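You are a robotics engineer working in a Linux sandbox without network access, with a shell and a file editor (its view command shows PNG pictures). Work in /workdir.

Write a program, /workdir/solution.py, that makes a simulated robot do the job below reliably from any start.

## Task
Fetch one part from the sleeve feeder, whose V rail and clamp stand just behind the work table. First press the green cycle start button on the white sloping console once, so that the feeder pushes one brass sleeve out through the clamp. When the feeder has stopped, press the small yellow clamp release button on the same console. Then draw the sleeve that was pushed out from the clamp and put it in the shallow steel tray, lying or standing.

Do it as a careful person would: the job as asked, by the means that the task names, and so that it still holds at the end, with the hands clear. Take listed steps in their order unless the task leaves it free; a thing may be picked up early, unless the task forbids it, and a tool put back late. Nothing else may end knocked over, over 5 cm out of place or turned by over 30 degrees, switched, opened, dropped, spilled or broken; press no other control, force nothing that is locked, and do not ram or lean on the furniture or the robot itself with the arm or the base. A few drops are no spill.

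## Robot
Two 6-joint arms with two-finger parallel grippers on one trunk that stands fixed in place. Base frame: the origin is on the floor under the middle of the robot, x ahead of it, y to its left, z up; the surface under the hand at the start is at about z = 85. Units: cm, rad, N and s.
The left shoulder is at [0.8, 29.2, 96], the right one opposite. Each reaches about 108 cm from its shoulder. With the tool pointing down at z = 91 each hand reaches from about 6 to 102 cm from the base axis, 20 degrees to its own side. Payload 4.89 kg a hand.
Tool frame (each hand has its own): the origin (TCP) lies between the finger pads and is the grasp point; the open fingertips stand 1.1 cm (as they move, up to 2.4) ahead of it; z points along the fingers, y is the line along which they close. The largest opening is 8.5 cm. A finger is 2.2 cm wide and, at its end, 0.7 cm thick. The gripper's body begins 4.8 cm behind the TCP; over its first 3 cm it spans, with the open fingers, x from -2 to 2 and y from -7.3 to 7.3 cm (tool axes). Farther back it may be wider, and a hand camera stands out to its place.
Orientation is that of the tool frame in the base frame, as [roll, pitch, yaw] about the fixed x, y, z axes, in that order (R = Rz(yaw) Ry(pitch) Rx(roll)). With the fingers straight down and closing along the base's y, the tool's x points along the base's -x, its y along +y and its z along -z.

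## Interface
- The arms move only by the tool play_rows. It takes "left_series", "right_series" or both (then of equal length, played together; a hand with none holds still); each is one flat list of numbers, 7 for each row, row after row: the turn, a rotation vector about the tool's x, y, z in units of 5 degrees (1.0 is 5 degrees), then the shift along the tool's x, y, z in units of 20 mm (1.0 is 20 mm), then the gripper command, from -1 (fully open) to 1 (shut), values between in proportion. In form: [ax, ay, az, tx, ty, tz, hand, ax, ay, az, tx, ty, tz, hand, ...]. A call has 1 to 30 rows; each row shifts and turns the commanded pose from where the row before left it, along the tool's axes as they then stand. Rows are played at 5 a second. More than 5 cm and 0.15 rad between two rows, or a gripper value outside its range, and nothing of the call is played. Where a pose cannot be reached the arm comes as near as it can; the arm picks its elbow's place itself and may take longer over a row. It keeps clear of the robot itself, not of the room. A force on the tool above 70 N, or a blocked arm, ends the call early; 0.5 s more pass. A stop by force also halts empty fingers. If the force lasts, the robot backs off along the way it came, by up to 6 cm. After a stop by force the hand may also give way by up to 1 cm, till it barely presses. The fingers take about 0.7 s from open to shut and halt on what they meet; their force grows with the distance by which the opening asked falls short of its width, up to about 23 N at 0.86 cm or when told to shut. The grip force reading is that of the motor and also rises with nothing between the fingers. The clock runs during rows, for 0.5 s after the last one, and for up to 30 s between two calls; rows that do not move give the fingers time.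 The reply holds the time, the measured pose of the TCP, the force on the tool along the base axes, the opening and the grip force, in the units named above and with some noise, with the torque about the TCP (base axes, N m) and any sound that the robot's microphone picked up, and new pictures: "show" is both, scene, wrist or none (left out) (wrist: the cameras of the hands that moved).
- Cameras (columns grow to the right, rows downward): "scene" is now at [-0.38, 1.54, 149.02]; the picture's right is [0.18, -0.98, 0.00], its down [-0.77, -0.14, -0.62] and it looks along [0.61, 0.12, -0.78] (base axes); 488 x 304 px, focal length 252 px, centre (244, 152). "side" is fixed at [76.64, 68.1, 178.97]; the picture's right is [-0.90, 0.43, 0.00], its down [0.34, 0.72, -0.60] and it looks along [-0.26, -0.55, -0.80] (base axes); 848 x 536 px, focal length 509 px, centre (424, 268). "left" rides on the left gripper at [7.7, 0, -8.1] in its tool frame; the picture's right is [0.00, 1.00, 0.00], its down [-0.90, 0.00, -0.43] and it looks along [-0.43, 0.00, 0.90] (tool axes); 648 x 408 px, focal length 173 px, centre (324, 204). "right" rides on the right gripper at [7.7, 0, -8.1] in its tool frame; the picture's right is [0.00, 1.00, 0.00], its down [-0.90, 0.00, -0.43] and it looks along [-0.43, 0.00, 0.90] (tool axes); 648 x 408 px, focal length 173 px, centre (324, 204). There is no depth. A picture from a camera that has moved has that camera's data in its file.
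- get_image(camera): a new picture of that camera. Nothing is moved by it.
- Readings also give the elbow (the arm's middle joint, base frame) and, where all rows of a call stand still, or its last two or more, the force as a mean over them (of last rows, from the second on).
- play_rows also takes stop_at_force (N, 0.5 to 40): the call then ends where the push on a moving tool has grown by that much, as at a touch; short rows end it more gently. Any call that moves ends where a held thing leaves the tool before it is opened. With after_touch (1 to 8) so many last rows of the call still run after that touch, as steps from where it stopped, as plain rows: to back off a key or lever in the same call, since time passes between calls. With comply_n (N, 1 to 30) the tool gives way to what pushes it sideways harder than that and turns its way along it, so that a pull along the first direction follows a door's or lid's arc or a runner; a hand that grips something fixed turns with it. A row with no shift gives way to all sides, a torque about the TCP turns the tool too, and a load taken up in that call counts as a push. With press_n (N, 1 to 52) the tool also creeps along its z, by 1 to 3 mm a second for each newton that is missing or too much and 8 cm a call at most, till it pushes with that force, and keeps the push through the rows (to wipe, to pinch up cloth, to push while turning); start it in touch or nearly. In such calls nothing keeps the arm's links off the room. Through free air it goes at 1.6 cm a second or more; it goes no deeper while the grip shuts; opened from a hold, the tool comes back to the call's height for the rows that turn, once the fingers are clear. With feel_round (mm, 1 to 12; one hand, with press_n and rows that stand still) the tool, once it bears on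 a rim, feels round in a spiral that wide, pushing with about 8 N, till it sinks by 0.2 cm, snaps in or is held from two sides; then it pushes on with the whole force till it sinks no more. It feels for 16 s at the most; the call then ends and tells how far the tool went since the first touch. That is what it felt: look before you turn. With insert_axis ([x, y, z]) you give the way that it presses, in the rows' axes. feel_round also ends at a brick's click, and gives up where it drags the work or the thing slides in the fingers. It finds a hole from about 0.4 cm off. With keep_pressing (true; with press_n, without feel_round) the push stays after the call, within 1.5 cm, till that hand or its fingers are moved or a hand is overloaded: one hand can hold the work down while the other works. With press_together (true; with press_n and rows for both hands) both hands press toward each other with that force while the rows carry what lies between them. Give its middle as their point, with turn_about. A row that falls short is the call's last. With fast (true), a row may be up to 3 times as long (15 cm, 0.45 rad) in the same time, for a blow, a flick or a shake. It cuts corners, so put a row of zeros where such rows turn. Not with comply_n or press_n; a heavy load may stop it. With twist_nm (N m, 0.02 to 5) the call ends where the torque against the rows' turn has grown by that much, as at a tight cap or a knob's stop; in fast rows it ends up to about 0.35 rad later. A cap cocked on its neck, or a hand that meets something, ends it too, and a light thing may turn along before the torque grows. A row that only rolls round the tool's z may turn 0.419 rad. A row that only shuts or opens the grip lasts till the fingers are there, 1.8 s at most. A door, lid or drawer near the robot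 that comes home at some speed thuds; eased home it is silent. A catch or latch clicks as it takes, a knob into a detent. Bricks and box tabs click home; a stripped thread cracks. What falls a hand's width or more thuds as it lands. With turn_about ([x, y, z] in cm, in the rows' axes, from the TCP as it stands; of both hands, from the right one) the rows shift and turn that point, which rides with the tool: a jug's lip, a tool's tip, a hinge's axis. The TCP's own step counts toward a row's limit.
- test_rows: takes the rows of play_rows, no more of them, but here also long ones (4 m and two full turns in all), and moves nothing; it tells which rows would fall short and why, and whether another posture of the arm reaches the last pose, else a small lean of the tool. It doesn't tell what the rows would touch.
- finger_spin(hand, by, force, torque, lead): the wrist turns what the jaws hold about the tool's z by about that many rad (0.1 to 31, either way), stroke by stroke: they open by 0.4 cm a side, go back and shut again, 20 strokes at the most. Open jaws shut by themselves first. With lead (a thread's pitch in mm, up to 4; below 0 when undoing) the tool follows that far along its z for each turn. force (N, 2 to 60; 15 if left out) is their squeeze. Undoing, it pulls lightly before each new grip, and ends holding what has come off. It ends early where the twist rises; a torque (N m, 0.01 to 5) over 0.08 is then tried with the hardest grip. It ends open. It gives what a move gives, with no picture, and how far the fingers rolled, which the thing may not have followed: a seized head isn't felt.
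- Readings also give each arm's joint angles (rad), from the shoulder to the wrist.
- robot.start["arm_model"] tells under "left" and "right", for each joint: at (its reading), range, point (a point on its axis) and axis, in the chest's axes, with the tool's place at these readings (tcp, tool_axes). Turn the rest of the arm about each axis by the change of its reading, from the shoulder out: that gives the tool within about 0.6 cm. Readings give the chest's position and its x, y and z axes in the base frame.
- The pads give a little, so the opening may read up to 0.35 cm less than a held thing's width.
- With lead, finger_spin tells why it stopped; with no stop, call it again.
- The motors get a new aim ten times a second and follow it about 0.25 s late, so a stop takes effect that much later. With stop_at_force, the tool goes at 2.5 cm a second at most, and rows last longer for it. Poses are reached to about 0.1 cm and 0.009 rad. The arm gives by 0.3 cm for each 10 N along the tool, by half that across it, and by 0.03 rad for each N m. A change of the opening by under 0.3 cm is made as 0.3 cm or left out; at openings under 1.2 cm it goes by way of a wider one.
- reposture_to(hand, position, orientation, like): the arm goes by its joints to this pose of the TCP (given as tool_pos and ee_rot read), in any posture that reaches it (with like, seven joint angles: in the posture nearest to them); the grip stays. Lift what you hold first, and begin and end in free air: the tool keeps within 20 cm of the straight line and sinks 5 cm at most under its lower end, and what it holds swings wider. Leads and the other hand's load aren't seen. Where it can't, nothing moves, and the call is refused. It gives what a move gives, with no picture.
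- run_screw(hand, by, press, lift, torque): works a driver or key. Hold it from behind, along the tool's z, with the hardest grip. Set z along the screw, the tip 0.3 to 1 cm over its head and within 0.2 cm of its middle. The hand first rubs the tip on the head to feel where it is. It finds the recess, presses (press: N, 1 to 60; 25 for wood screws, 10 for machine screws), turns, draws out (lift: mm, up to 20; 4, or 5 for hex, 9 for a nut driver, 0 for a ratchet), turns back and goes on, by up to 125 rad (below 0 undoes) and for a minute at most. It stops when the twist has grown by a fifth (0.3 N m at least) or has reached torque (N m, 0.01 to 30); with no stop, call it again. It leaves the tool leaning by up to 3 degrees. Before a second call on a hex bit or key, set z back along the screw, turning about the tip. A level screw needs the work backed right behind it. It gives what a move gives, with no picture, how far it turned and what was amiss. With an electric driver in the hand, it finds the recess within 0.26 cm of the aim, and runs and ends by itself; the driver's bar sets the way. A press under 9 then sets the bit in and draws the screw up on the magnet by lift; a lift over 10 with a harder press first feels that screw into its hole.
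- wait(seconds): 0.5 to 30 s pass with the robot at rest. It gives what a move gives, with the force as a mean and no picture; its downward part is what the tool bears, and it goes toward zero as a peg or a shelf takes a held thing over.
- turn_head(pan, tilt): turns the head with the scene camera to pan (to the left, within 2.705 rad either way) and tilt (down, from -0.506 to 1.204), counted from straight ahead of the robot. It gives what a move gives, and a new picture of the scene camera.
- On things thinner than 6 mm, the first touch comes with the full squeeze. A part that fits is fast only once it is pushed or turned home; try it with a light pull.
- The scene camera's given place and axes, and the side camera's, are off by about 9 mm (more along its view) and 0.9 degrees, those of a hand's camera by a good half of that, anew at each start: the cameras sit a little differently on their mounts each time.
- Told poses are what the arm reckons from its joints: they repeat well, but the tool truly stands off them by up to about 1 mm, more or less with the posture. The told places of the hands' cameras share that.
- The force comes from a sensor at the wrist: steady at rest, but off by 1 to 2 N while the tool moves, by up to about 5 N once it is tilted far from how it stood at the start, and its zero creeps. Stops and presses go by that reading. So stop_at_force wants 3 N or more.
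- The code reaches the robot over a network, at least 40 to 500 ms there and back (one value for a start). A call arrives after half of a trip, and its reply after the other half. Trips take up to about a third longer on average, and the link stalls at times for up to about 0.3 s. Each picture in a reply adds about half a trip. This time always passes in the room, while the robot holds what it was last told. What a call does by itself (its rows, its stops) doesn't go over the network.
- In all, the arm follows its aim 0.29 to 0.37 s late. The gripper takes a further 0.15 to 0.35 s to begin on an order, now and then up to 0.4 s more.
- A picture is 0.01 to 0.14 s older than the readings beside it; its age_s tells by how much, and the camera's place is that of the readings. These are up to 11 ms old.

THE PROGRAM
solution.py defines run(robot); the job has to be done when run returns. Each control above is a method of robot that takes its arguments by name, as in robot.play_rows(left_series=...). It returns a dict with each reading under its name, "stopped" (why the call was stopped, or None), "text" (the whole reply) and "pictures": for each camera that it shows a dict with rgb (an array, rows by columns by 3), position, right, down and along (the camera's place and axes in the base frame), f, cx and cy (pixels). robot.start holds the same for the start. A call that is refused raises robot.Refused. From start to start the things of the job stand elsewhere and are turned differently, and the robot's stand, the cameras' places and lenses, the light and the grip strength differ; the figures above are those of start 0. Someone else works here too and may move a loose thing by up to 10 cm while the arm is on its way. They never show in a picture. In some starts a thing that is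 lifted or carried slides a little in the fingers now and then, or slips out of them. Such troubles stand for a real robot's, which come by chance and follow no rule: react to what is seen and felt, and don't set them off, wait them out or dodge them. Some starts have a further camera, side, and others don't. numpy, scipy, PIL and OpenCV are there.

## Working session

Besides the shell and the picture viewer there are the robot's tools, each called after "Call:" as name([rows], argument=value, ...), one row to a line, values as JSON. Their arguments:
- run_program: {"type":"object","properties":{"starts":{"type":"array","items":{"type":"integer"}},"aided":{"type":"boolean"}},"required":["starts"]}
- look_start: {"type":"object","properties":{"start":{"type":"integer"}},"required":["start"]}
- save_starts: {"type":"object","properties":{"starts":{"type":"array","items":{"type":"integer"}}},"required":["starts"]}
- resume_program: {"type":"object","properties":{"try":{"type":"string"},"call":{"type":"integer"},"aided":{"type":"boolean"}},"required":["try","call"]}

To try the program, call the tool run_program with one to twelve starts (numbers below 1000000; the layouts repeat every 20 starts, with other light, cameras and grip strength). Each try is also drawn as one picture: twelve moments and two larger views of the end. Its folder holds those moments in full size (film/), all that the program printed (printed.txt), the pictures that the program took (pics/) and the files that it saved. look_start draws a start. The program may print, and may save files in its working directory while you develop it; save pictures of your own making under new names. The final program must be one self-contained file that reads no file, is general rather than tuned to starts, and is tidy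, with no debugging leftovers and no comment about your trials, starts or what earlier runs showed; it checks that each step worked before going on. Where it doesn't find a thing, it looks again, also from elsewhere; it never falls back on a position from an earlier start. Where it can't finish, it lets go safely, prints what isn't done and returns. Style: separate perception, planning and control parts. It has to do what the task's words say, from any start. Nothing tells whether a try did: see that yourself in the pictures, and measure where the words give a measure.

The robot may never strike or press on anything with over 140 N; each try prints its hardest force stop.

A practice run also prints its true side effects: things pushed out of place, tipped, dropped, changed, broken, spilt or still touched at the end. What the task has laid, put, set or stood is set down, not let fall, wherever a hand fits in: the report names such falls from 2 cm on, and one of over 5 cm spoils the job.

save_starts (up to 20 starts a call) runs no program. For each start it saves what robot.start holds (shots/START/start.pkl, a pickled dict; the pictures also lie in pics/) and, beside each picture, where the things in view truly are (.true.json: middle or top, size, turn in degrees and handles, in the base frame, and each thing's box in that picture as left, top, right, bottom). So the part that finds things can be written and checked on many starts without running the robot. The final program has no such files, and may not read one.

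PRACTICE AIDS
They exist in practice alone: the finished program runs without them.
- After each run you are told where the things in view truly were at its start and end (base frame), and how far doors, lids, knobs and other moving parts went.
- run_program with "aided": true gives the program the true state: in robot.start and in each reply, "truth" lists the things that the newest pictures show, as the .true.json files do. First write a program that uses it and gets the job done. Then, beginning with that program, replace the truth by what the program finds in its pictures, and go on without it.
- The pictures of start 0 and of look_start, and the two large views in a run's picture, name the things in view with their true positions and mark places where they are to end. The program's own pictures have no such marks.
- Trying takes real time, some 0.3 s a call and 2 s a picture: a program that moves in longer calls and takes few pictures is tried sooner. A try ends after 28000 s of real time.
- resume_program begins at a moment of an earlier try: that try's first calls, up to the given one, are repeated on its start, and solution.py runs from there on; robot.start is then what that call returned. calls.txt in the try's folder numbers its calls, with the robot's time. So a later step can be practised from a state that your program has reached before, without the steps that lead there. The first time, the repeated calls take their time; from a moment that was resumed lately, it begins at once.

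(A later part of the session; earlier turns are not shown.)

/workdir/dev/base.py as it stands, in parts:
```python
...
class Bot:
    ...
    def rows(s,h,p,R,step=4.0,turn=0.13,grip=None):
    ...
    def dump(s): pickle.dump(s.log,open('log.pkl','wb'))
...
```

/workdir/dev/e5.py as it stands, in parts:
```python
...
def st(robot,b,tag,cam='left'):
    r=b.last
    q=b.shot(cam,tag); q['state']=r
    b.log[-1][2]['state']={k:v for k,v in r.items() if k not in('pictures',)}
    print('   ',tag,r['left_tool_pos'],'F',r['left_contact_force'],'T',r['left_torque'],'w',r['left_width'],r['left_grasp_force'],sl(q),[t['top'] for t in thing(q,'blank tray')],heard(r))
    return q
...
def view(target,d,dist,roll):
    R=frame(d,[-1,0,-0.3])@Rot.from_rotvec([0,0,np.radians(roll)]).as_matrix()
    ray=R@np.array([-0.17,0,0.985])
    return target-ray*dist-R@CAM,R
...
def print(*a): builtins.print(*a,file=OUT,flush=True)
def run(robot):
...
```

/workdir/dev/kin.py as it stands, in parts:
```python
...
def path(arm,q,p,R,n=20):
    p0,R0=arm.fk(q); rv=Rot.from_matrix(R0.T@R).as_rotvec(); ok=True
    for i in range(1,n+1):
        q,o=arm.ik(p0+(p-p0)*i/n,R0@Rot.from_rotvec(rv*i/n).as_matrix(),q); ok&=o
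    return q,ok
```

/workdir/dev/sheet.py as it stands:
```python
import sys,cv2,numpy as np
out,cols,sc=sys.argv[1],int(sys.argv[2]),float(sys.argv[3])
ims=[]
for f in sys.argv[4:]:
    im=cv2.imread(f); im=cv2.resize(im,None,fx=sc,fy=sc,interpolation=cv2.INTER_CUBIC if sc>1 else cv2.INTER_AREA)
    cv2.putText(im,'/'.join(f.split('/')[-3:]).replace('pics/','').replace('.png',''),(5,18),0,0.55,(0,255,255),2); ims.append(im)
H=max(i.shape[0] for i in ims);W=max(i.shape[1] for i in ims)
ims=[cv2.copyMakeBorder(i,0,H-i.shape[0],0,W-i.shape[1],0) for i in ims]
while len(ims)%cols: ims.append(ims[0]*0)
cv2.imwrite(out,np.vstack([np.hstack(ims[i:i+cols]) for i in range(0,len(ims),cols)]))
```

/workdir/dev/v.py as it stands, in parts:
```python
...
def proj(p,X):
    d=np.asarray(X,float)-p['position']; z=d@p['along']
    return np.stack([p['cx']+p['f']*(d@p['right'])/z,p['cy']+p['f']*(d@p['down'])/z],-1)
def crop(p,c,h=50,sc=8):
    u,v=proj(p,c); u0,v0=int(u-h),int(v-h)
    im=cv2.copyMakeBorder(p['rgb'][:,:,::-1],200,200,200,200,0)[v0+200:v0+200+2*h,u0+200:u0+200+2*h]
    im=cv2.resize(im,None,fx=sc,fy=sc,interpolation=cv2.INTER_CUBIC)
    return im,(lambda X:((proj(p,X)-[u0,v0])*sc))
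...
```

```bash
cd /workdir; cat > dev/carry.py <<'E'
import sys,pickle,glob,numpy as np
from scipy.spatial.transform import Rotation as Rot
for d in sorted(sum([glob.glob(a) for a in sys.argv[1:]],[])):
    L=pickle.load(open(d+'/log.pkl','rb')); o=[]
    for tag,c,r in L:
        if tag in('d6','back','mid','hover','low','touch'):
            s=r['state']; R=Rot.from_euler('xyz',s['left_ee_rot']).as_matrix()
            t=[t for t in r['truth'] if t['name']=='brass sleeve'][0]
            rel=R.T@(np.array(t['centre'])-s['left_tool_pos'])
            o.append('%s(%.1f %.1f t%d w%.2f)'%(tag[:2],rel[0],rel[2],t['tilt'],s['left_width']))
            g=s['left_grasp_force']; z=s['left_tool_pos'][2]
    txt=open(d+'/out.txt').read()
    print(d[-2:],g,' '.join(o),z,txt.count('click'),txt.count('STOP'))
E
python3 dev/carry.py 'runs/006_*'; grep -h -o "^t=.*err.*rot [0-9.]*" runs/006_*/out.txt | awk '{if ($NF>0.02) print}' | head
```

```text
20 36.6 d6(-2.2 -0.5 t90 w5.36) ba(-2.2 -0.6 t91 w5.36) mi(-2.2 -0.5 t90 w5.36) ho(-2.2 -0.0 t77 w5.31) lo(-2.2 -0.0 t76 w5.31) to(-2.2 -0.2 t83 w5.28) 88.25 2 0
21 40.2 d6(-2.2 -0.5 t90 w5.34) ba(-2.1 0.1 t84 w5.30) mi(-2.1 0.0 t81 w5.30) ho(-2.1 0.2 t74 w5.26) lo(-2.1 0.2 t74 w5.26) to(-2.1 0.0 t79 w5.26) 89.0 2 1
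23 40.9 d6(-2.2 -0.5 t90 w5.37) ba(-2.2 -0.5 t91 w5.37) mi(-2.1 -0.1 t84 w5.32) ho(-2.2 -0.0 t82 w5.32) lo(-2.2 -0.1 t82 w5.32) to(-2.2 -0.1 t84 w5.28) 88.32 2 0
25 33.6 d6(-2.3 -0.5 t91 w5.36) ba(-2.3 -0.5 t91 w5.36) mi(-2.2 -0.5 t91 w5.36) ho(-2.3 -0.4 t91 w5.36) lo(-2.4 -0.4 t90 w5.36) to(-2.3 -0.4 t90 w5.36) 87.98 2 0
26 23.6 d6(-2.2 -0.6 t91 w5.36) ba(-2.2 -0.6 t91 w5.36) mi(-2.2 -0.6 t91 w5.36) ho(-2.1 0.3 t74 w5.27) lo(-2.1 1.2 t36 w5.33) to(-1.7 1.6 t3 w5.27) 90.85 2 1
27 23.7 d6(-2.2 -0.5 t90 w5.36) ba(-2.2 -0.5 t91 w5.36) mi(-2.2 -0.5 t92 w5.36) ho(-2.2 -0.6 t91 w5.36) lo(-2.1 -0.5 t91 w5.36) to(-2.2 -0.5 t91 w5.36) 87.94 2 0
28 40.3 d6(-2.3 -0.5 t91 w5.36) ba(-2.2 -0.6 t91 w5.36) mi(-2.3 -0.5 t92 w5.36) ho(-2.4 -0.5 t92 w5.36) lo(-2.4 -0.5 t92 w5.36) to(-2.4 -0.4 t92 w5.36) 87.95 2 0
29 15.1 d6(-2.2 -0.5 t91 w5.36) ba(-2.3 -0.5 t91 w5.36) mi(-2.2 -0.5 t92 w5.36) ho(-1.7 1.9 t2 w5.27) lo(-1.7 2.0 t2 w5.27) to(-4.0 1.5 t0 w0.00) 90.18 2 1
31 33.3 d6(-2.2 0.1 t82 w5.29) ba(-2.2 0.1 t83 w5.29) mi(-2.2 0.1 t79 w5.29) ho(-2.3 0.1 t75 w5.29) lo(-2.2 0.1 t75 w5.29) to(-2.2 -0.2 t84 w5.29) 88.22 2 0
32 44.5 d6(-2.2 -0.5 t90 w5.36) ba(-2.2 -0.5 t90 w5.36) mi(-2.3 -0.5 t90 w5.36) ho(-2.3 -0.6 t90 w5.36) lo(-2.2 -0.5 t90 w5.36) to(-2.2 -0.5 t90 w5.36) 88.0 2 0
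34 39.0 d6(-2.2 -0.5 t90 w5.36) ba(-2.3 -0.5 t91 w5.36) mi(-2.3 -0.5 t91 w5.36) ho(-2.2 -0.5 t91 w5.36) lo(-2.3 -0.5 t91 w5.36) to(-2.2 -0.5 t91 w5.36) 87.9 2 0
38 25.5 d6(-2.2 -0.5 t90 w5.35) ba(-2.2 -0.6 t91 w5.35) mi(-2.2 -0.6 t91 w5.35) ho(-2.1 -0.6 t91 w5.35) lo(-2.2 -0.5 t91 w5.35) to(-2.2 -0.6 t91 w5.35) 87.94 2 0
```

```bash
cd /workdir; cat > dev/data.py <<'E'
import pickle,glob,numpy as np
def load(pat='runs/006_*'):
    out={}
    for d in sorted(glob.glob(pat)):
        L=pickle.load(open(d+'/log.pkl','rb')); e={}
        for tag,c,r in L:
            if tag=='start': e['start']=r
            else: e[tag]=r['pictures'][c]; e[tag]['truth']=r['truth']; e[tag]['state']=r.get('state')
        T={t['name']:t for t in e['start']['truth'][::-1]}
        e['g']=np.round((np.array(T['cycle start button']['centre'])-[2.5,3.2,95.8])/5)*5+[2.5,3.2,95.8]
        e['tray']=T['blank tray']
        out[d.split('start')[-1]]=e
    return out
E
cat > dev/c1.py <<'E'
import sys; sys.path.insert(0,'dev')
from data import *; from v import *
D=load(); rows=[]
for k,e in D.items():
    g=e['g']+[-.3,0,.5]; r=[]
    for tag in ('first','survey1','survey3'):
        p=e[tag]
        for dy in (0,-15.2,-22.8):
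            im,f=crop(p,g+[0,dy,0],h=16,sc=4); q=f(g+[0,dy,0]); cv2.circle(im,(int(q[0]),int(q[1])),1,(0,0,255),-1); r.append(im)
    p=e['survey1']; print(k,[tuple(int(x) for x in p['rgb'][int(v),int(u)]) for u,v in proj(p,[g,g+[0,-15.2,0],g+[0,-22.8,0],g+[.3,-11.4,-.7]])])
    rows.append(np.hstack(r))
cv2.imwrite('dev/s.png',np.vstack(rows))
E
python3 dev/c1.py; python3 dev/sheet.py dev/s2.png 3 0.8 $(ls runs/006_start29/pics/*left.png | sed -n 2,10p)
```

```text
20 [(101, 187, 128), (226, 200, 85), (108, 139, 180), (219, 217, 203)]
21 [(91, 180, 123), (233, 202, 95), (154, 167, 194), (233, 227, 220)]
23 [(91, 174, 116), (230, 190, 80), (108, 131, 171), (222, 210, 196)]
25 [(86, 158, 121), (197, 176, 91), (105, 130, 180), (187, 192, 195)]
26 [(97, 205, 145), (251, 233, 114), (125, 162, 224), (249, 255, 255)]
27 [(96, 163, 116), (212, 178, 80), (101, 122, 166), (209, 200, 198)]
28 [(98, 184, 130), (226, 202, 96), (121, 148, 191), (216, 219, 213)]
29 [(90, 168, 123), (206, 183, 102), (80, 104, 146), (199, 199, 199)]
31 [(79, 160, 112), (198, 175, 81), (110, 133, 175), (187, 190, 188)]
32 [(104, 178, 121), (240, 200, 94), (146, 157, 191), (229, 215, 202)]
34 [(86, 162, 117), (205, 178, 93), (121, 140, 184), (201, 200, 198)]
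38 [(85, 168, 122), (197, 185, 86), (108, 141, 187), (187, 201, 200)]
```

View /workdir/dev/s.png

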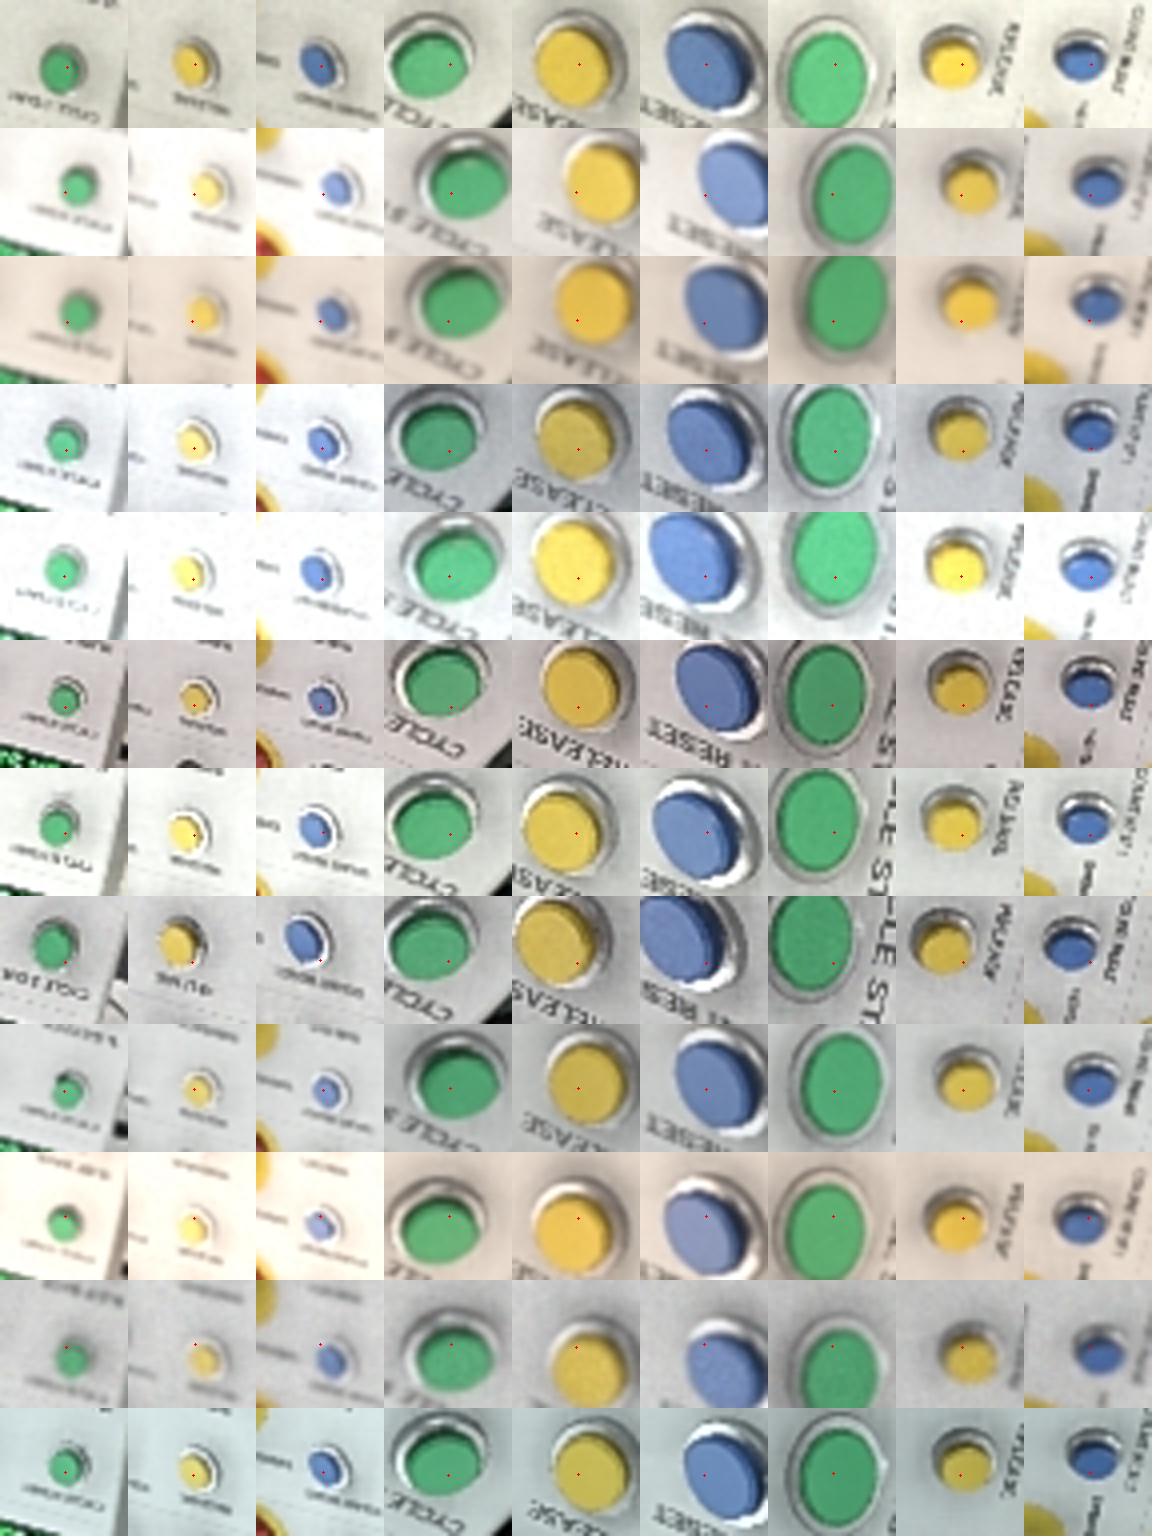

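View /workdir/dev/s2.png

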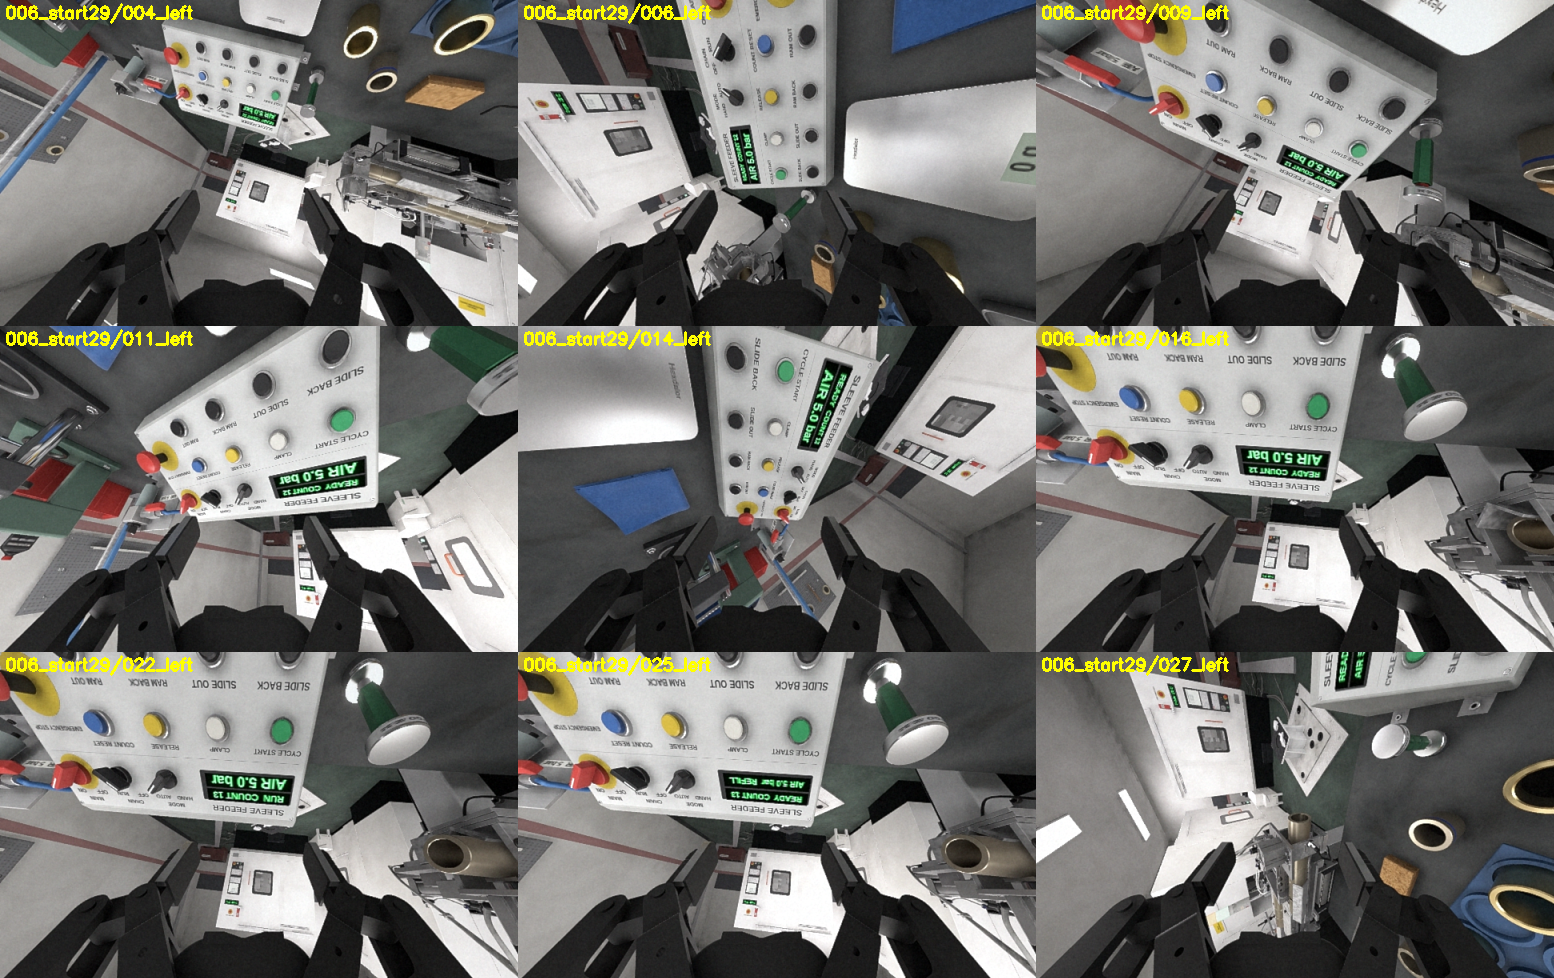

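```bash
cd /workdir; mkdir -p src; cat > src/a_head.py <<'E'
"""Fetch one brass sleeve from the sleeve feeder and set it down in the steel tray.

Lengths are in cm, angles in rad and forces in N; positions are in the base frame.
The file has four parts: geometry, perception, planning and control; run() is at the end.
"""
from dataclasses import dataclass
from itertools import product

import cv2
import numpy as np
from scipy import ndimage
from scipy.optimize import least_squares
from scipy.spatial.transform import Rotation

UP = np.array([0.0, 0.0, 1.0])
TABLE_Z = 85.0

# The console. Its axes: ahead (away from the operator), left, up; origin in the green button.
BUTTON_OFFSETS = {"green": 0.0, "yellow": -15.2, "blue": -22.8}  # along its left axis
BUTTON_RADIUS = 1.1
CONSOLE_SLOPE = np.radians(32.7)

# The sleeve and the tray.
SLEEVE_RADIUS, BORE_RADIUS, SLEEVE_LENGTH = 2.65, 1.98, 6.7
TRAY_HALF = np.array([10.65, 9.4])
TRAY_RIM_Z, TRAY_FLOOR_Z = TABLE_Z + 2.2, TABLE_Z + 0.4

# The hand.
CAMERA_IN_TOOL = np.array([7.7, 0.0, -8.1])
OPEN, SHUT = -1.0, 1.0


class Unfinished(Exception):
    """A step of the job could not be done."""


# ======================================================================================
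# Geometry
# ======================================================================================

def unit(vector):
    vector = np.asarray(vector, float)
    return vector / np.linalg.norm(vector, axis=-1, keepdims=True)


def turn(axis, angle):
    """Rotation matrix for a turn about an axis."""
    return Rotation.from_rotvec(unit(axis) * angle).as_matrix()


def frame(z, x_hint):
    """Axes (as columns) with the given z, and x as near to x_hint as can be."""
    z = unit(z)
    x = unit(np.asarray(x_hint, float) - z * np.dot(x_hint, z))
    return np.column_stack([x, np.cross(z, x), z])


def heading(angle):
    """Level unit vector at this angle from the base's x."""
    return np.array([np.cos(angle), np.sin(angle), 0.0])


def grid(*ranges):
    """All points of a regular grid, given (half extent, step) for each axis."""
    ticks = [np.arange(-half, half + step / 2, step) for half, step in ranges]
    return np.stack(np.meshgrid(*ticks, indexing="ij"), -1).reshape(-1, len(ticks))


@dataclass
class Pose:
    """Place and axes of a hand's tool frame."""
    position: np.ndarray
    axes: np.ndarray

    def shifted(self, offset):
        return Pose(self.position + offset, self.axes)

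    def advanced(self, distance):
        return self.shifted(self.axes[:, 2] * distance)


@dataclass
class Console:
    """The console's pose: the middle of the green button, and the way the operator faces."""
    origin: np.ndarray
    yaw: float

    def direction(self, vector):
        return np.asarray(vector, float) @ turn(UP, self.yaw).T

    def point(self, offset):
        return self.origin + self.direction(offset)

    def button(self, colour):
        return self.point([0.0, BUTTON_OFFSETS[colour], 0.0])

    @property
    def push(self):
        """The way in which its buttons are pressed."""
        return self.direction([np.sin(CONSOLE_SLOPE), 0.0, -np.cos(CONSOLE_SLOPE)])

    def on_face(self, left, uphill, depth=0.9):
        """Points of the sloping face, counted from the foot of the green button."""
        slope = self.direction([np.cos(CONSOLE_SLOPE), 0.0, np.sin(CONSOLE_SLOPE)])
        return (self.origin + depth * self.push + np.multiply.outer(uphill, slope)
                + np.multiply.outer(left, self.direction([0.0, 1.0, 0.0])))


@dataclass
class Sleeve:
    """A sleeve: the middle of its near end face, and its axis from there to the far end."""
    mouth: np.ndarray
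    axis: np.ndarray

    @property
    def centre(self):
        return self.mouth + self.axis * SLEEVE_LENGTH / 2


@dataclass
class Tray:
    """The tray: the middle of its floor, and the direction of its long side."""
    centre: np.ndarray
    yaw: float

    def margin(self, point):
        """How far a point lies inside the walls, seen from above."""
        local = (np.asarray(point) - self.centre) @ turn(UP, self.yaw)
        return float(np.min(TRAY_HALF - np.abs(local[:2])))

E
cat > src/b_console.py <<'E'

# ======================================================================================
# Perception
# ======================================================================================

class View:
    """A picture with its camera. mount is a measured correction (shift, turn) in its own axes."""

    def __init__(self, picture, mount=np.zeros(6)):
        self.picture = picture
        told = np.column_stack([picture["right"], picture["down"], picture["along"]])
        self.origin = np.asarray(picture["position"], float) + told @ mount[:3]
        self.axes = told @ Rotation.from_rotvec(mount[3:]).as_matrix()
        self.focal = picture["f"]
        self.middle = np.array([picture["cx"], picture["cy"]]) - 0.5

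    @property
    def rgb(self):
        return np.asarray(self.picture["rgb"], np.float32) / 255

    def project(self, points):
        local = (np.asarray(points) - self.origin) @ self.axes
        return self.middle + self.focal * local[..., :2] / np.maximum(local[..., 2:], 1e-3)

    def ray(self, pixel):
        return unit(self.axes @ np.append((pixel - self.middle) / self.focal, 1.0))

    def sample(self, image, points):
        """An image's values where the points show; NaN outside of it."""
        return sample(image, self.project(points))


def sample(image, pixels):
    """An image's values at fractional pixels (column, row); NaN outside of it."""
    if image.ndim == 3:
        return np.stack([sample(image[..., c], pixels) for c in range(image.shape[2])], -1)
    return ndimage.map_coordinates(image, [pixels[..., 1], pixels[..., 0]], order=1, cval=np.nan)


def blurred(image, sigma):
    return cv2.GaussianBlur(image, (0, 0), sigma)


# ---- The console ---------------------------------------------------------------------

def button_colours(rgb):
    """For each button colour, a map of how strongly it shows against the white around it."""
    rgb = blurred(rgb, 0.7)
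    white = blurred(cv2.morphologyEx(blurred(rgb, 1.5), cv2.MORPH_CLOSE, np.ones((35, 35))), 4)
    balanced = rgb / (white + 0.02)
    red, green, blue = np.moveaxis(balanced / (balanced.max(-1, keepdims=True) + 0.15), -1, 0)
    return {"green": np.minimum(green - red, 2 * (green - blue)),
            "yellow": np.minimum(red - blue, 1.5 * (green - blue)),
            "blue": np.minimum(blue - red, 2.5 * (blue - green))}


def spots(strength):
    """Round spots in a colour map, each as (middle pixel, area in pixels)."""
    labels, _ = ndimage.label(strength > 0.12)
    found = []
    for index, box in enumerate(ndimage.find_objects(labels), 1):
        rows, columns = (slice(max(part.start - 2, 0), part.stop + 2) for part in box)
        own = labels[rows, columns] == index
        cut = any(part.start == 0 or part.stop == size for part, size in zip(box, labels.shape))
        if cut or not 10 <= own.sum() <= 2500:
            continue
        level = np.percentile(strength[rows, columns][own], 75)
        weight = np.clip(2.5 * strength[rows, columns] / level - 0.75, 0, 1)
        weight *= ndimage.binary_dilation(own, iterations=2)
        row, column = ndimage.center_of_mass(weight)
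        found.append((np.array([column + columns.start, row + rows.start]), weight.sum()))
    return found


def find_buttons(view):
    """The green, yellow and blue buttons as a level row of the right spacing and size.

    Returns their pixels and the console's pose as this one view gives it, or None.
    """
    maps = button_colours(view.rgb)
    candidates = [[(pixel, area, view.ray(pixel)) for pixel, area in spots(maps[colour])]
                  for colour in BUTTON_OFFSETS]
    share = BUTTON_OFFSETS["yellow"] / BUTTON_OFFSETS["blue"]
    best, least = None, 12.0
    for trio in product(*candidates):
        pixels, areas, rays = (np.array(part) for part in zip(*trio))
        if abs(np.dot(np.cross(rays[0], rays[2]), rays[1])) > 0.02:
            continue
        outer = np.column_stack([(1 - share) * rays[0], share * rays[2]])
        first, last = np.linalg.lstsq(outer, rays[1], rcond=None)[0]
        if min(first, last) <= 0:
            continue
        row = first * rays[0] - last * rays[2]
        scale = -BUTTON_OFFSETS["blue"] / np.linalg.norm(row)
        ranges = scale * np.array([first, 1.0, last])
        console = Console(view.origin + ranges[0] * rays[0], np.arctan2(-row[0], row[1]))
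        facing = rays @ console.push
        if facing.min() < 0.2 or not TABLE_Z < console.origin[2] < TABLE_Z + 30:
            continue
        spread = (view.focal / ranges) ** 2 / (rays @ view.axes[:, 2]) ** 3
        misfit = (np.sum((np.log(areas / (np.pi * BUTTON_RADIUS ** 2 * facing * spread)) / 0.4) ** 2)
                  + (np.linalg.norm(outer @ [first, last] - rays[1]) / 0.005) ** 2
                  + (unit(row)[2] / 0.06) ** 2)
        if misfit < least:
            best, least = (pixels, console), misfit
    return best


def fit_console(sightings, guess):
    """Fit the console's pose and the hand camera's mount to (picture, button pixels) pairs.

    Returns the console, the mount and the residual in pixels.
    """
    mount_spread = np.array([0.4, 0.4, 0.6, 0.01, 0.01, 0.01])

    def residuals(values):
        console, mount = Console(values[:3], values[3]), values[4:]
        buttons = [console.button(colour) for colour in BUTTON_OFFSETS]
        misses = [View(picture, mount).project(buttons) - pixels for picture, pixels in sightings]
        return np.concatenate([np.ravel(misses), 0.5 * mount / mount_spread])

    fit = least_squares(residuals, np.r_[guess.origin, guess.yaw, np.zeros(6)], loss="soft_l1",
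                        x_scale=np.r_[1, 1, 1, 0.03, mount_spread])
    return Console(fit.x[:3], fit.x[3]), fit.x[4:], float(np.sqrt(np.mean(fit.fun[:-6] ** 2)))

E
cat > dev/t1.py <<'E'
import sys,time; sys.path.insert(0,'dev')
from data import *
exec(open('src/a_head.py').read()+open('src/b_console.py').read())
np.set_printoptions(precision=2,suppress=True,linewidth=170)
D=load(); out={}
for k,e in D.items():
    S=[];t=time.time(); st=[]
    for cam in ('scene','left','right','side'):
        if cam in e['start']['pictures']:
            f=find_buttons(View(e['start']['pictures'][cam])); st.append('-' if f is None else '%.1f'%np.linalg.norm(f[1].origin-e['g']))
    for tag in ('first','survey0','survey1','survey2','survey3','disp0'):
        f=find_buttons(View(e[tag]))
        if f is None: print(k,tag,'none'); continue
        S.append((e[tag],f[0])); c=f[1]
        if tag=='first': e0=c.origin-e['g'],np.degrees(c.yaw)
    c,m,res=fit_console(S,c); out[k]=(c.origin,c.yaw,m)
    print(k,st,'first',e0[0],'%.1f'%e0[1],'fit',c.origin-e['g'],'%.2f'%np.degrees(c.yaw),m[:3],np.degrees(m[3:]),'%.2f'%res,'%.1fs'%(time.time()-t))
pickle.dump(out,open('dev/cal.pkl','wb'))
E
python3 dev/t1.py
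```

```text
20 ['1.8', '30.4', '0.9', '-'] first [ 0.49 -0.54  0.21] -1.2 fit [-0.07 -0.03  0.29] -0.31 [ 0.08 -0.05 -0.38] [ 0.02  0.67 -0.33] 0.12 1.2s
21 ['0.6', '-', '0.7', '8.0'] first [ 0.14  0.59 -0.35] -0.8 fit [-0.15  0.    0.11] -0.10 [-0.67  0.07 -0.07] [ 0.03  0.16 -0.46] 0.15 1.1s
23 ['1.6', '-', '0.3', '6.4'] first [-0.52  0.55 -0.11] 0.6 fit [0.01 0.06 0.11] 0.04 [-0.26  0.34  0.21] [ 0.02 -0.24 -0.14] 0.12 1.0s
25 ['1.4', '-', '-', '1.0'] first [-0.04 -0.28 -0.08] -0.1 fit [0.03 0.06 0.29] -0.03 [ 0.19  0.33 -0.09] [-0.16  0.    0.07] 0.18 0.8s
26 ['-', '31.2', '1.7', '-'] first [-0.96 -0.1   0.66] 0.0 fit [0.01 0.01 0.17] -0.19 [-0.07  0.09  0.85] [0.13 0.3  0.22] 0.16 1.5s
27 ['1.6', '-', '0.7', '7.7'] first [ 0.06 -0.3  -0.3 ] 0.0 fit [-0.09 -0.01  0.21] -0.31 [ 0.02  0.64 -0.33] [0.12 0.03 0.17] 0.14 1.0s
28 ['1.2', '-', '-', '1.7'] first [-0.6  -0.52  0.56] 0.5 fit [0.03 0.07 0.31] 0.01 [0.37 0.03 0.02] [-0.35  0.15  0.6 ] 0.11 0.8s
29 ['2.7', '-', '0.2', '5.9'] first [-0.53 -0.89 -0.09] -1.5 fit [-0.05 -0.02  0.1 ] -0.08 [ 0.44 -0.01  0.48] [-0.58  0.62 -0.2 ] 0.10 1.0s
31 ['1.0', '-', '0.4', '7.2'] first [0.06 0.24 0.31] -0.5 fit [-0.05  0.04  0.21] -0.17 [-0.21  0.15  0.29] [0.46 0.06 0.01] 0.12 1.1s
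32 ['0.8', '-', '0.5', '3.1'] first [ 0.14 -0.01  1.04] 0.3 fit [-0.05  0.06  0.25] -0.08 [ 0.2  -0.31  0.11] [ 0.58  0.2  -0.2 ] 0.14 0.9s
34 ['1.2', '29.8', '0.8', '9.0'] first [0.25 0.6  0.96] 1.0 fit [-0.09  0.02  0.29] -0.09 [-0.18 -0.42 -0.32] [ 0.43 -0.31  0.23] 0.12 1.0s
38 ['2.0', '32.2', '0.7', '2.8'] first [-0.   -0.2  -0.11] -0.4 fit [-0.01 -0.03  0.16] 0.13 [-0.47 -0.01 -0.41] [-0.44  0.6   0.22] 0.16 1.0s
```

```bash
cd /workdir && ls && ls src dev runs | head -100 && cat src/a_head.py src/b_console.py
```

```text
dev
pics
runs
shots
solution.py
src
start0
dev:
base.py
c1.py
cal.pkl
carry.py
data.py
e1.py
e2.py
e3.py
e4.py
e5.py
k1.py
kin.py
m.py
s.png
s2.png
scene_all.png
sheet.py
side_a.png
t1.py
v.py
v1.py

runs:
002_start0
003_start9
004_start2
005_start10
005_start4
006_start20
006_start21
006_start23
006_start25
006_start26
006_start27
006_start28
006_start29
006_start31
006_start32
006_start34
006_start38

src:
a_head.py
b_console.py
"""Fetch one brass sleeve from the sleeve feeder and set it down in the steel tray.

Lengths are in cm, angles in rad and forces in N; positions are in the base frame.
The file has four parts: geometry, perception, planning and control; run() is at the end.
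"""
from dataclasses import dataclass
from itertools import product

import cv2
import numpy as np
from scipy import ndimage
from scipy.optimize import least_squares
from scipy.spatial.transform import Rotation

UP = np.array([0.0, 0.0, 1.0])
TABLE_Z = 85.0

# The console. Its axes: ahead (away from the operator), left, up; origin in the green button.
BUTTON_OFFSETS = {"green": 0.0, "yellow": -15.2, "blue": -22.8}  # along its left axis
BUTTON_RADIUS = 1.1
CONSOLE_SLOPE = np.radians(32.7)

# The sleeve and the tray.
SLEEVE_RADIUS, BORE_RADIUS, SLEEVE_LENGTH = 2.65, 1.98, 6.7
TRAY_HALF = np.array([10.65, 9.4])
TRAY_RIM_Z, TRAY_FLOOR_Z = TABLE_Z + 2.2, TABLE_Z + 0.4

# The hand.
CAMERA_IN_TOOL = np.array([7.7, 0.0, -8.1])
OPEN, SHUT = -1.0, 1.0


class Unfinished(Exception):
    """A step of the job could not be done."""


# ======================================================================================
# Geometry
# ======================================================================================

def unit(vector):
    vector = np.asarray(vector, float)
    return vector / np.linalg.norm(vector, axis=-1, keepdims=True)


def turn(axis, angle):
    """Rotation matrix for a turn about an axis."""
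    return Rotation.from_rotvec(unit(axis) * angle).as_matrix()


def frame(z, x_hint):
    """Axes (as columns) with the given z, and x as near to x_hint as can be."""
    z = unit(z)
    x = unit(np.asarray(x_hint, float) - z * np.dot(x_hint, z))
    return np.column_stack([x, np.cross(z, x), z])


def heading(angle):
    """Level unit vector at this angle from the base's x."""
    return np.array([np.cos(angle), np.sin(angle), 0.0])


def grid(*ranges):
    """All points of a regular grid, given (half extent, step) for each axis."""
    ticks = [np.arange(-half, half + step / 2, step) for half, step in ranges]
    return np.stack(np.meshgrid(*ticks, indexing="ij"), -1).reshape(-1, len(ticks))


@dataclass
class Pose:
    """Place and axes of a hand's tool frame."""
    position: np.ndarray
    axes: np.ndarray

    def shifted(self, offset):
        return Pose(self.position + offset, self.axes)

    def advanced(self, distance):
        return self.shifted(self.axes[:, 2] * distance)


@dataclass
class Console:
    """The console's pose: the middle of the green button, and the way the operator faces."""
    origin: np.ndarray
    yaw: float

    def direction(self, vector):
        return np.asarray(vector, float) @ turn(UP, self.yaw).T

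    def point(self, offset):
        return self.origin + self.direction(offset)

    def button(self, colour):
        return self.point([0.0, BUTTON_OFFSETS[colour], 0.0])

    @property
    def push(self):
        """The way in which its buttons are pressed."""
        return self.direction([np.sin(CONSOLE_SLOPE), 0.0, -np.cos(CONSOLE_SLOPE)])

    def on_face(self, left, uphill, depth=0.9):
        """Points of the sloping face, counted from the foot of the green button."""
        slope = self.direction([np.cos(CONSOLE_SLOPE), 0.0, np.sin(CONSOLE_SLOPE)])
        return (self.origin + depth * self.push + np.multiply.outer(uphill, slope)
                + np.multiply.outer(left, self.direction([0.0, 1.0, 0.0])))


@dataclass
class Sleeve:
    """A sleeve: the middle of its near end face, and its axis from there to the far end."""
    mouth: np.ndarray
    axis: np.ndarray

    @property
    def centre(self):
        return self.mouth + self.axis * SLEEVE_LENGTH / 2


@dataclass
class Tray:
    """The tray: the middle of its floor, and the direction of its long side."""
    centre: np.ndarray
    yaw: float

    def margin(self, point):
        """How far a point lies inside the walls, seen from above."""
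        local = (np.asarray(point) - self.centre) @ turn(UP, self.yaw)
        return float(np.min(TRAY_HALF - np.abs(local[:2])))


# ======================================================================================
# Perception
# ======================================================================================

class View:
    """A picture with its camera. mount is a measured correction (shift, turn) in its own axes."""

    def __init__(self, picture, mount=np.zeros(6)):
        self.picture = picture
        told = np.column_stack([picture["right"], picture["down"], picture["along"]])
        self.origin = np.asarray(picture["position"], float) + told @ mount[:3]
        self.axes = told @ Rotation.from_rotvec(mount[3:]).as_matrix()
        self.focal = picture["f"]
        self.middle = np.array([picture["cx"], picture["cy"]]) - 0.5

    @property
    def rgb(self):
        return np.asarray(self.picture["rgb"], np.float32) / 255

    def project(self, points):
        local = (np.asarray(points) - self.origin) @ self.axes
        return self.middle + self.focal * local[..., :2] / np.maximum(local[..., 2:], 1e-3)

    def ray(self, pixel):
        return unit(self.axes @ np.append((pixel - self.middle) / self.focal, 1.0))

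    def sample(self, image, points):
        """An image's values where the points show; NaN outside of it."""
        return sample(image, self.project(points))


def sample(image, pixels):
    """An image's values at fractional pixels (column, row); NaN outside of it."""
    if image.ndim == 3:
        return np.stack([sample(image[..., c], pixels) for c in range(image.shape[2])], -1)
    return ndimage.map_coordinates(image, [pixels[..., 1], pixels[..., 0]], order=1, cval=np.nan)


def blurred(image, sigma):
    return cv2.GaussianBlur(image, (0, 0), sigma)


# ---- The console ---------------------------------------------------------------------

def button_colours(rgb):
    """For each button colour, a map of how strongly it shows against the white around it."""
    rgb = blurred(rgb, 0.7)
    white = blurred(cv2.morphologyEx(blurred(rgb, 1.5), cv2.MORPH_CLOSE, np.ones((35, 35))), 4)
    balanced = rgb / (white + 0.02)
    red, green, blue = np.moveaxis(balanced / (balanced.max(-1, keepdims=True) + 0.15), -1, 0)
    return {"green": np.minimum(green - red, 2 * (green - blue)),
            "yellow": np.minimum(red - blue, 1.5 * (green - blue)),
            "blue": np.minimum(blue - red, 2.5 * (blue - green))}


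def spots(strength):
    """Round spots in a colour map, each as (middle pixel, area in pixels)."""
    labels, _ = ndimage.label(strength > 0.12)
    found = []
    for index, box in enumerate(ndimage.find_objects(labels), 1):
        rows, columns = (slice(max(part.start - 2, 0), part.stop + 2) for part in box)
        own = labels[rows, columns] == index
        cut = any(part.start == 0 or part.stop == size for part, size in zip(box, labels.shape))
        if cut or not 10 <= own.sum() <= 2500:
            continue
        level = np.percentile(strength[rows, columns][own], 75)
        weight = np.clip(2.5 * strength[rows, columns] / level - 0.75, 0, 1)
        weight *= ndimage.binary_dilation(own, iterations=2)
        row, column = ndimage.center_of_mass(weight)
        found.append((np.array([column + columns.start, row + rows.start]), weight.sum()))
    return found


def find_buttons(view):
    """The green, yellow and blue buttons as a level row of the right spacing and size.

    Returns their pixels and the console's pose as this one view gives it, or None.
    """
    maps = button_colours(view.rgb)
    candidates = [[(pixel, area, view.ray(pixel)) for pixel, area in spots(maps[colour])]
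                  for colour in BUTTON_OFFSETS]
    share = BUTTON_OFFSETS["yellow"] / BUTTON_OFFSETS["blue"]
    best, least = None, 12.0
    for trio in product(*candidates):
        pixels, areas, rays = (np.array(part) for part in zip(*trio))
        if abs(np.dot(np.cross(rays[0], rays[2]), rays[1])) > 0.02:
            continue
        outer = np.column_stack([(1 - share) * rays[0], share * rays[2]])
        first, last = np.linalg.lstsq(outer, rays[1], rcond=None)[0]
        if min(first, last) <= 0:
            continue
        row = first * rays[0] - last * rays[2]
        scale = -BUTTON_OFFSETS["blue"] / np.linalg.norm(row)
        ranges = scale * np.array([first, 1.0, last])
        console = Console(view.origin + ranges[0] * rays[0], np.arctan2(-row[0], row[1]))
        facing = rays @ console.push
        if facing.min() < 0.2 or not TABLE_Z < console.origin[2] < TABLE_Z + 30:
            continue
        spread = (view.focal / ranges) ** 2 / (rays @ view.axes[:, 2]) ** 3
        misfit = (np.sum((np.log(areas / (np.pi * BUTTON_RADIUS ** 2 * facing * spread)) / 0.4) ** 2)
                  + (np.linalg.norm(outer @ [first, last] - rays[1]) / 0.005) ** 2
                  + (unit(row)[2] / 0.06) ** 2)
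        if misfit < least:
            best, least = (pixels, console), misfit
    return best


def fit_console(sightings, guess):
    """Fit the console's pose and the hand camera's mount to (picture, button pixels) pairs.

    Returns the console, the mount and the residual in pixels.
    """
    mount_spread = np.array([0.4, 0.4, 0.6, 0.01, 0.01, 0.01])

    def residuals(values):
        console, mount = Console(values[:3], values[3]), values[4:]
        buttons = [console.button(colour) for colour in BUTTON_OFFSETS]
        misses = [View(picture, mount).project(buttons) - pixels for picture, pixels in sightings]
        return np.concatenate([np.ravel(misses), 0.5 * mount / mount_spread])

    fit = least_squares(residuals, np.r_[guess.origin, guess.yaw, np.zeros(6)], loss="soft_l1",
                        x_scale=np.r_[1, 1, 1, 0.03, mount_spread])
    return Console(fit.x[:3], fit.x[3]), fit.x[4:], float(np.sqrt(np.mean(fit.fun[:-6] ** 2)))
```

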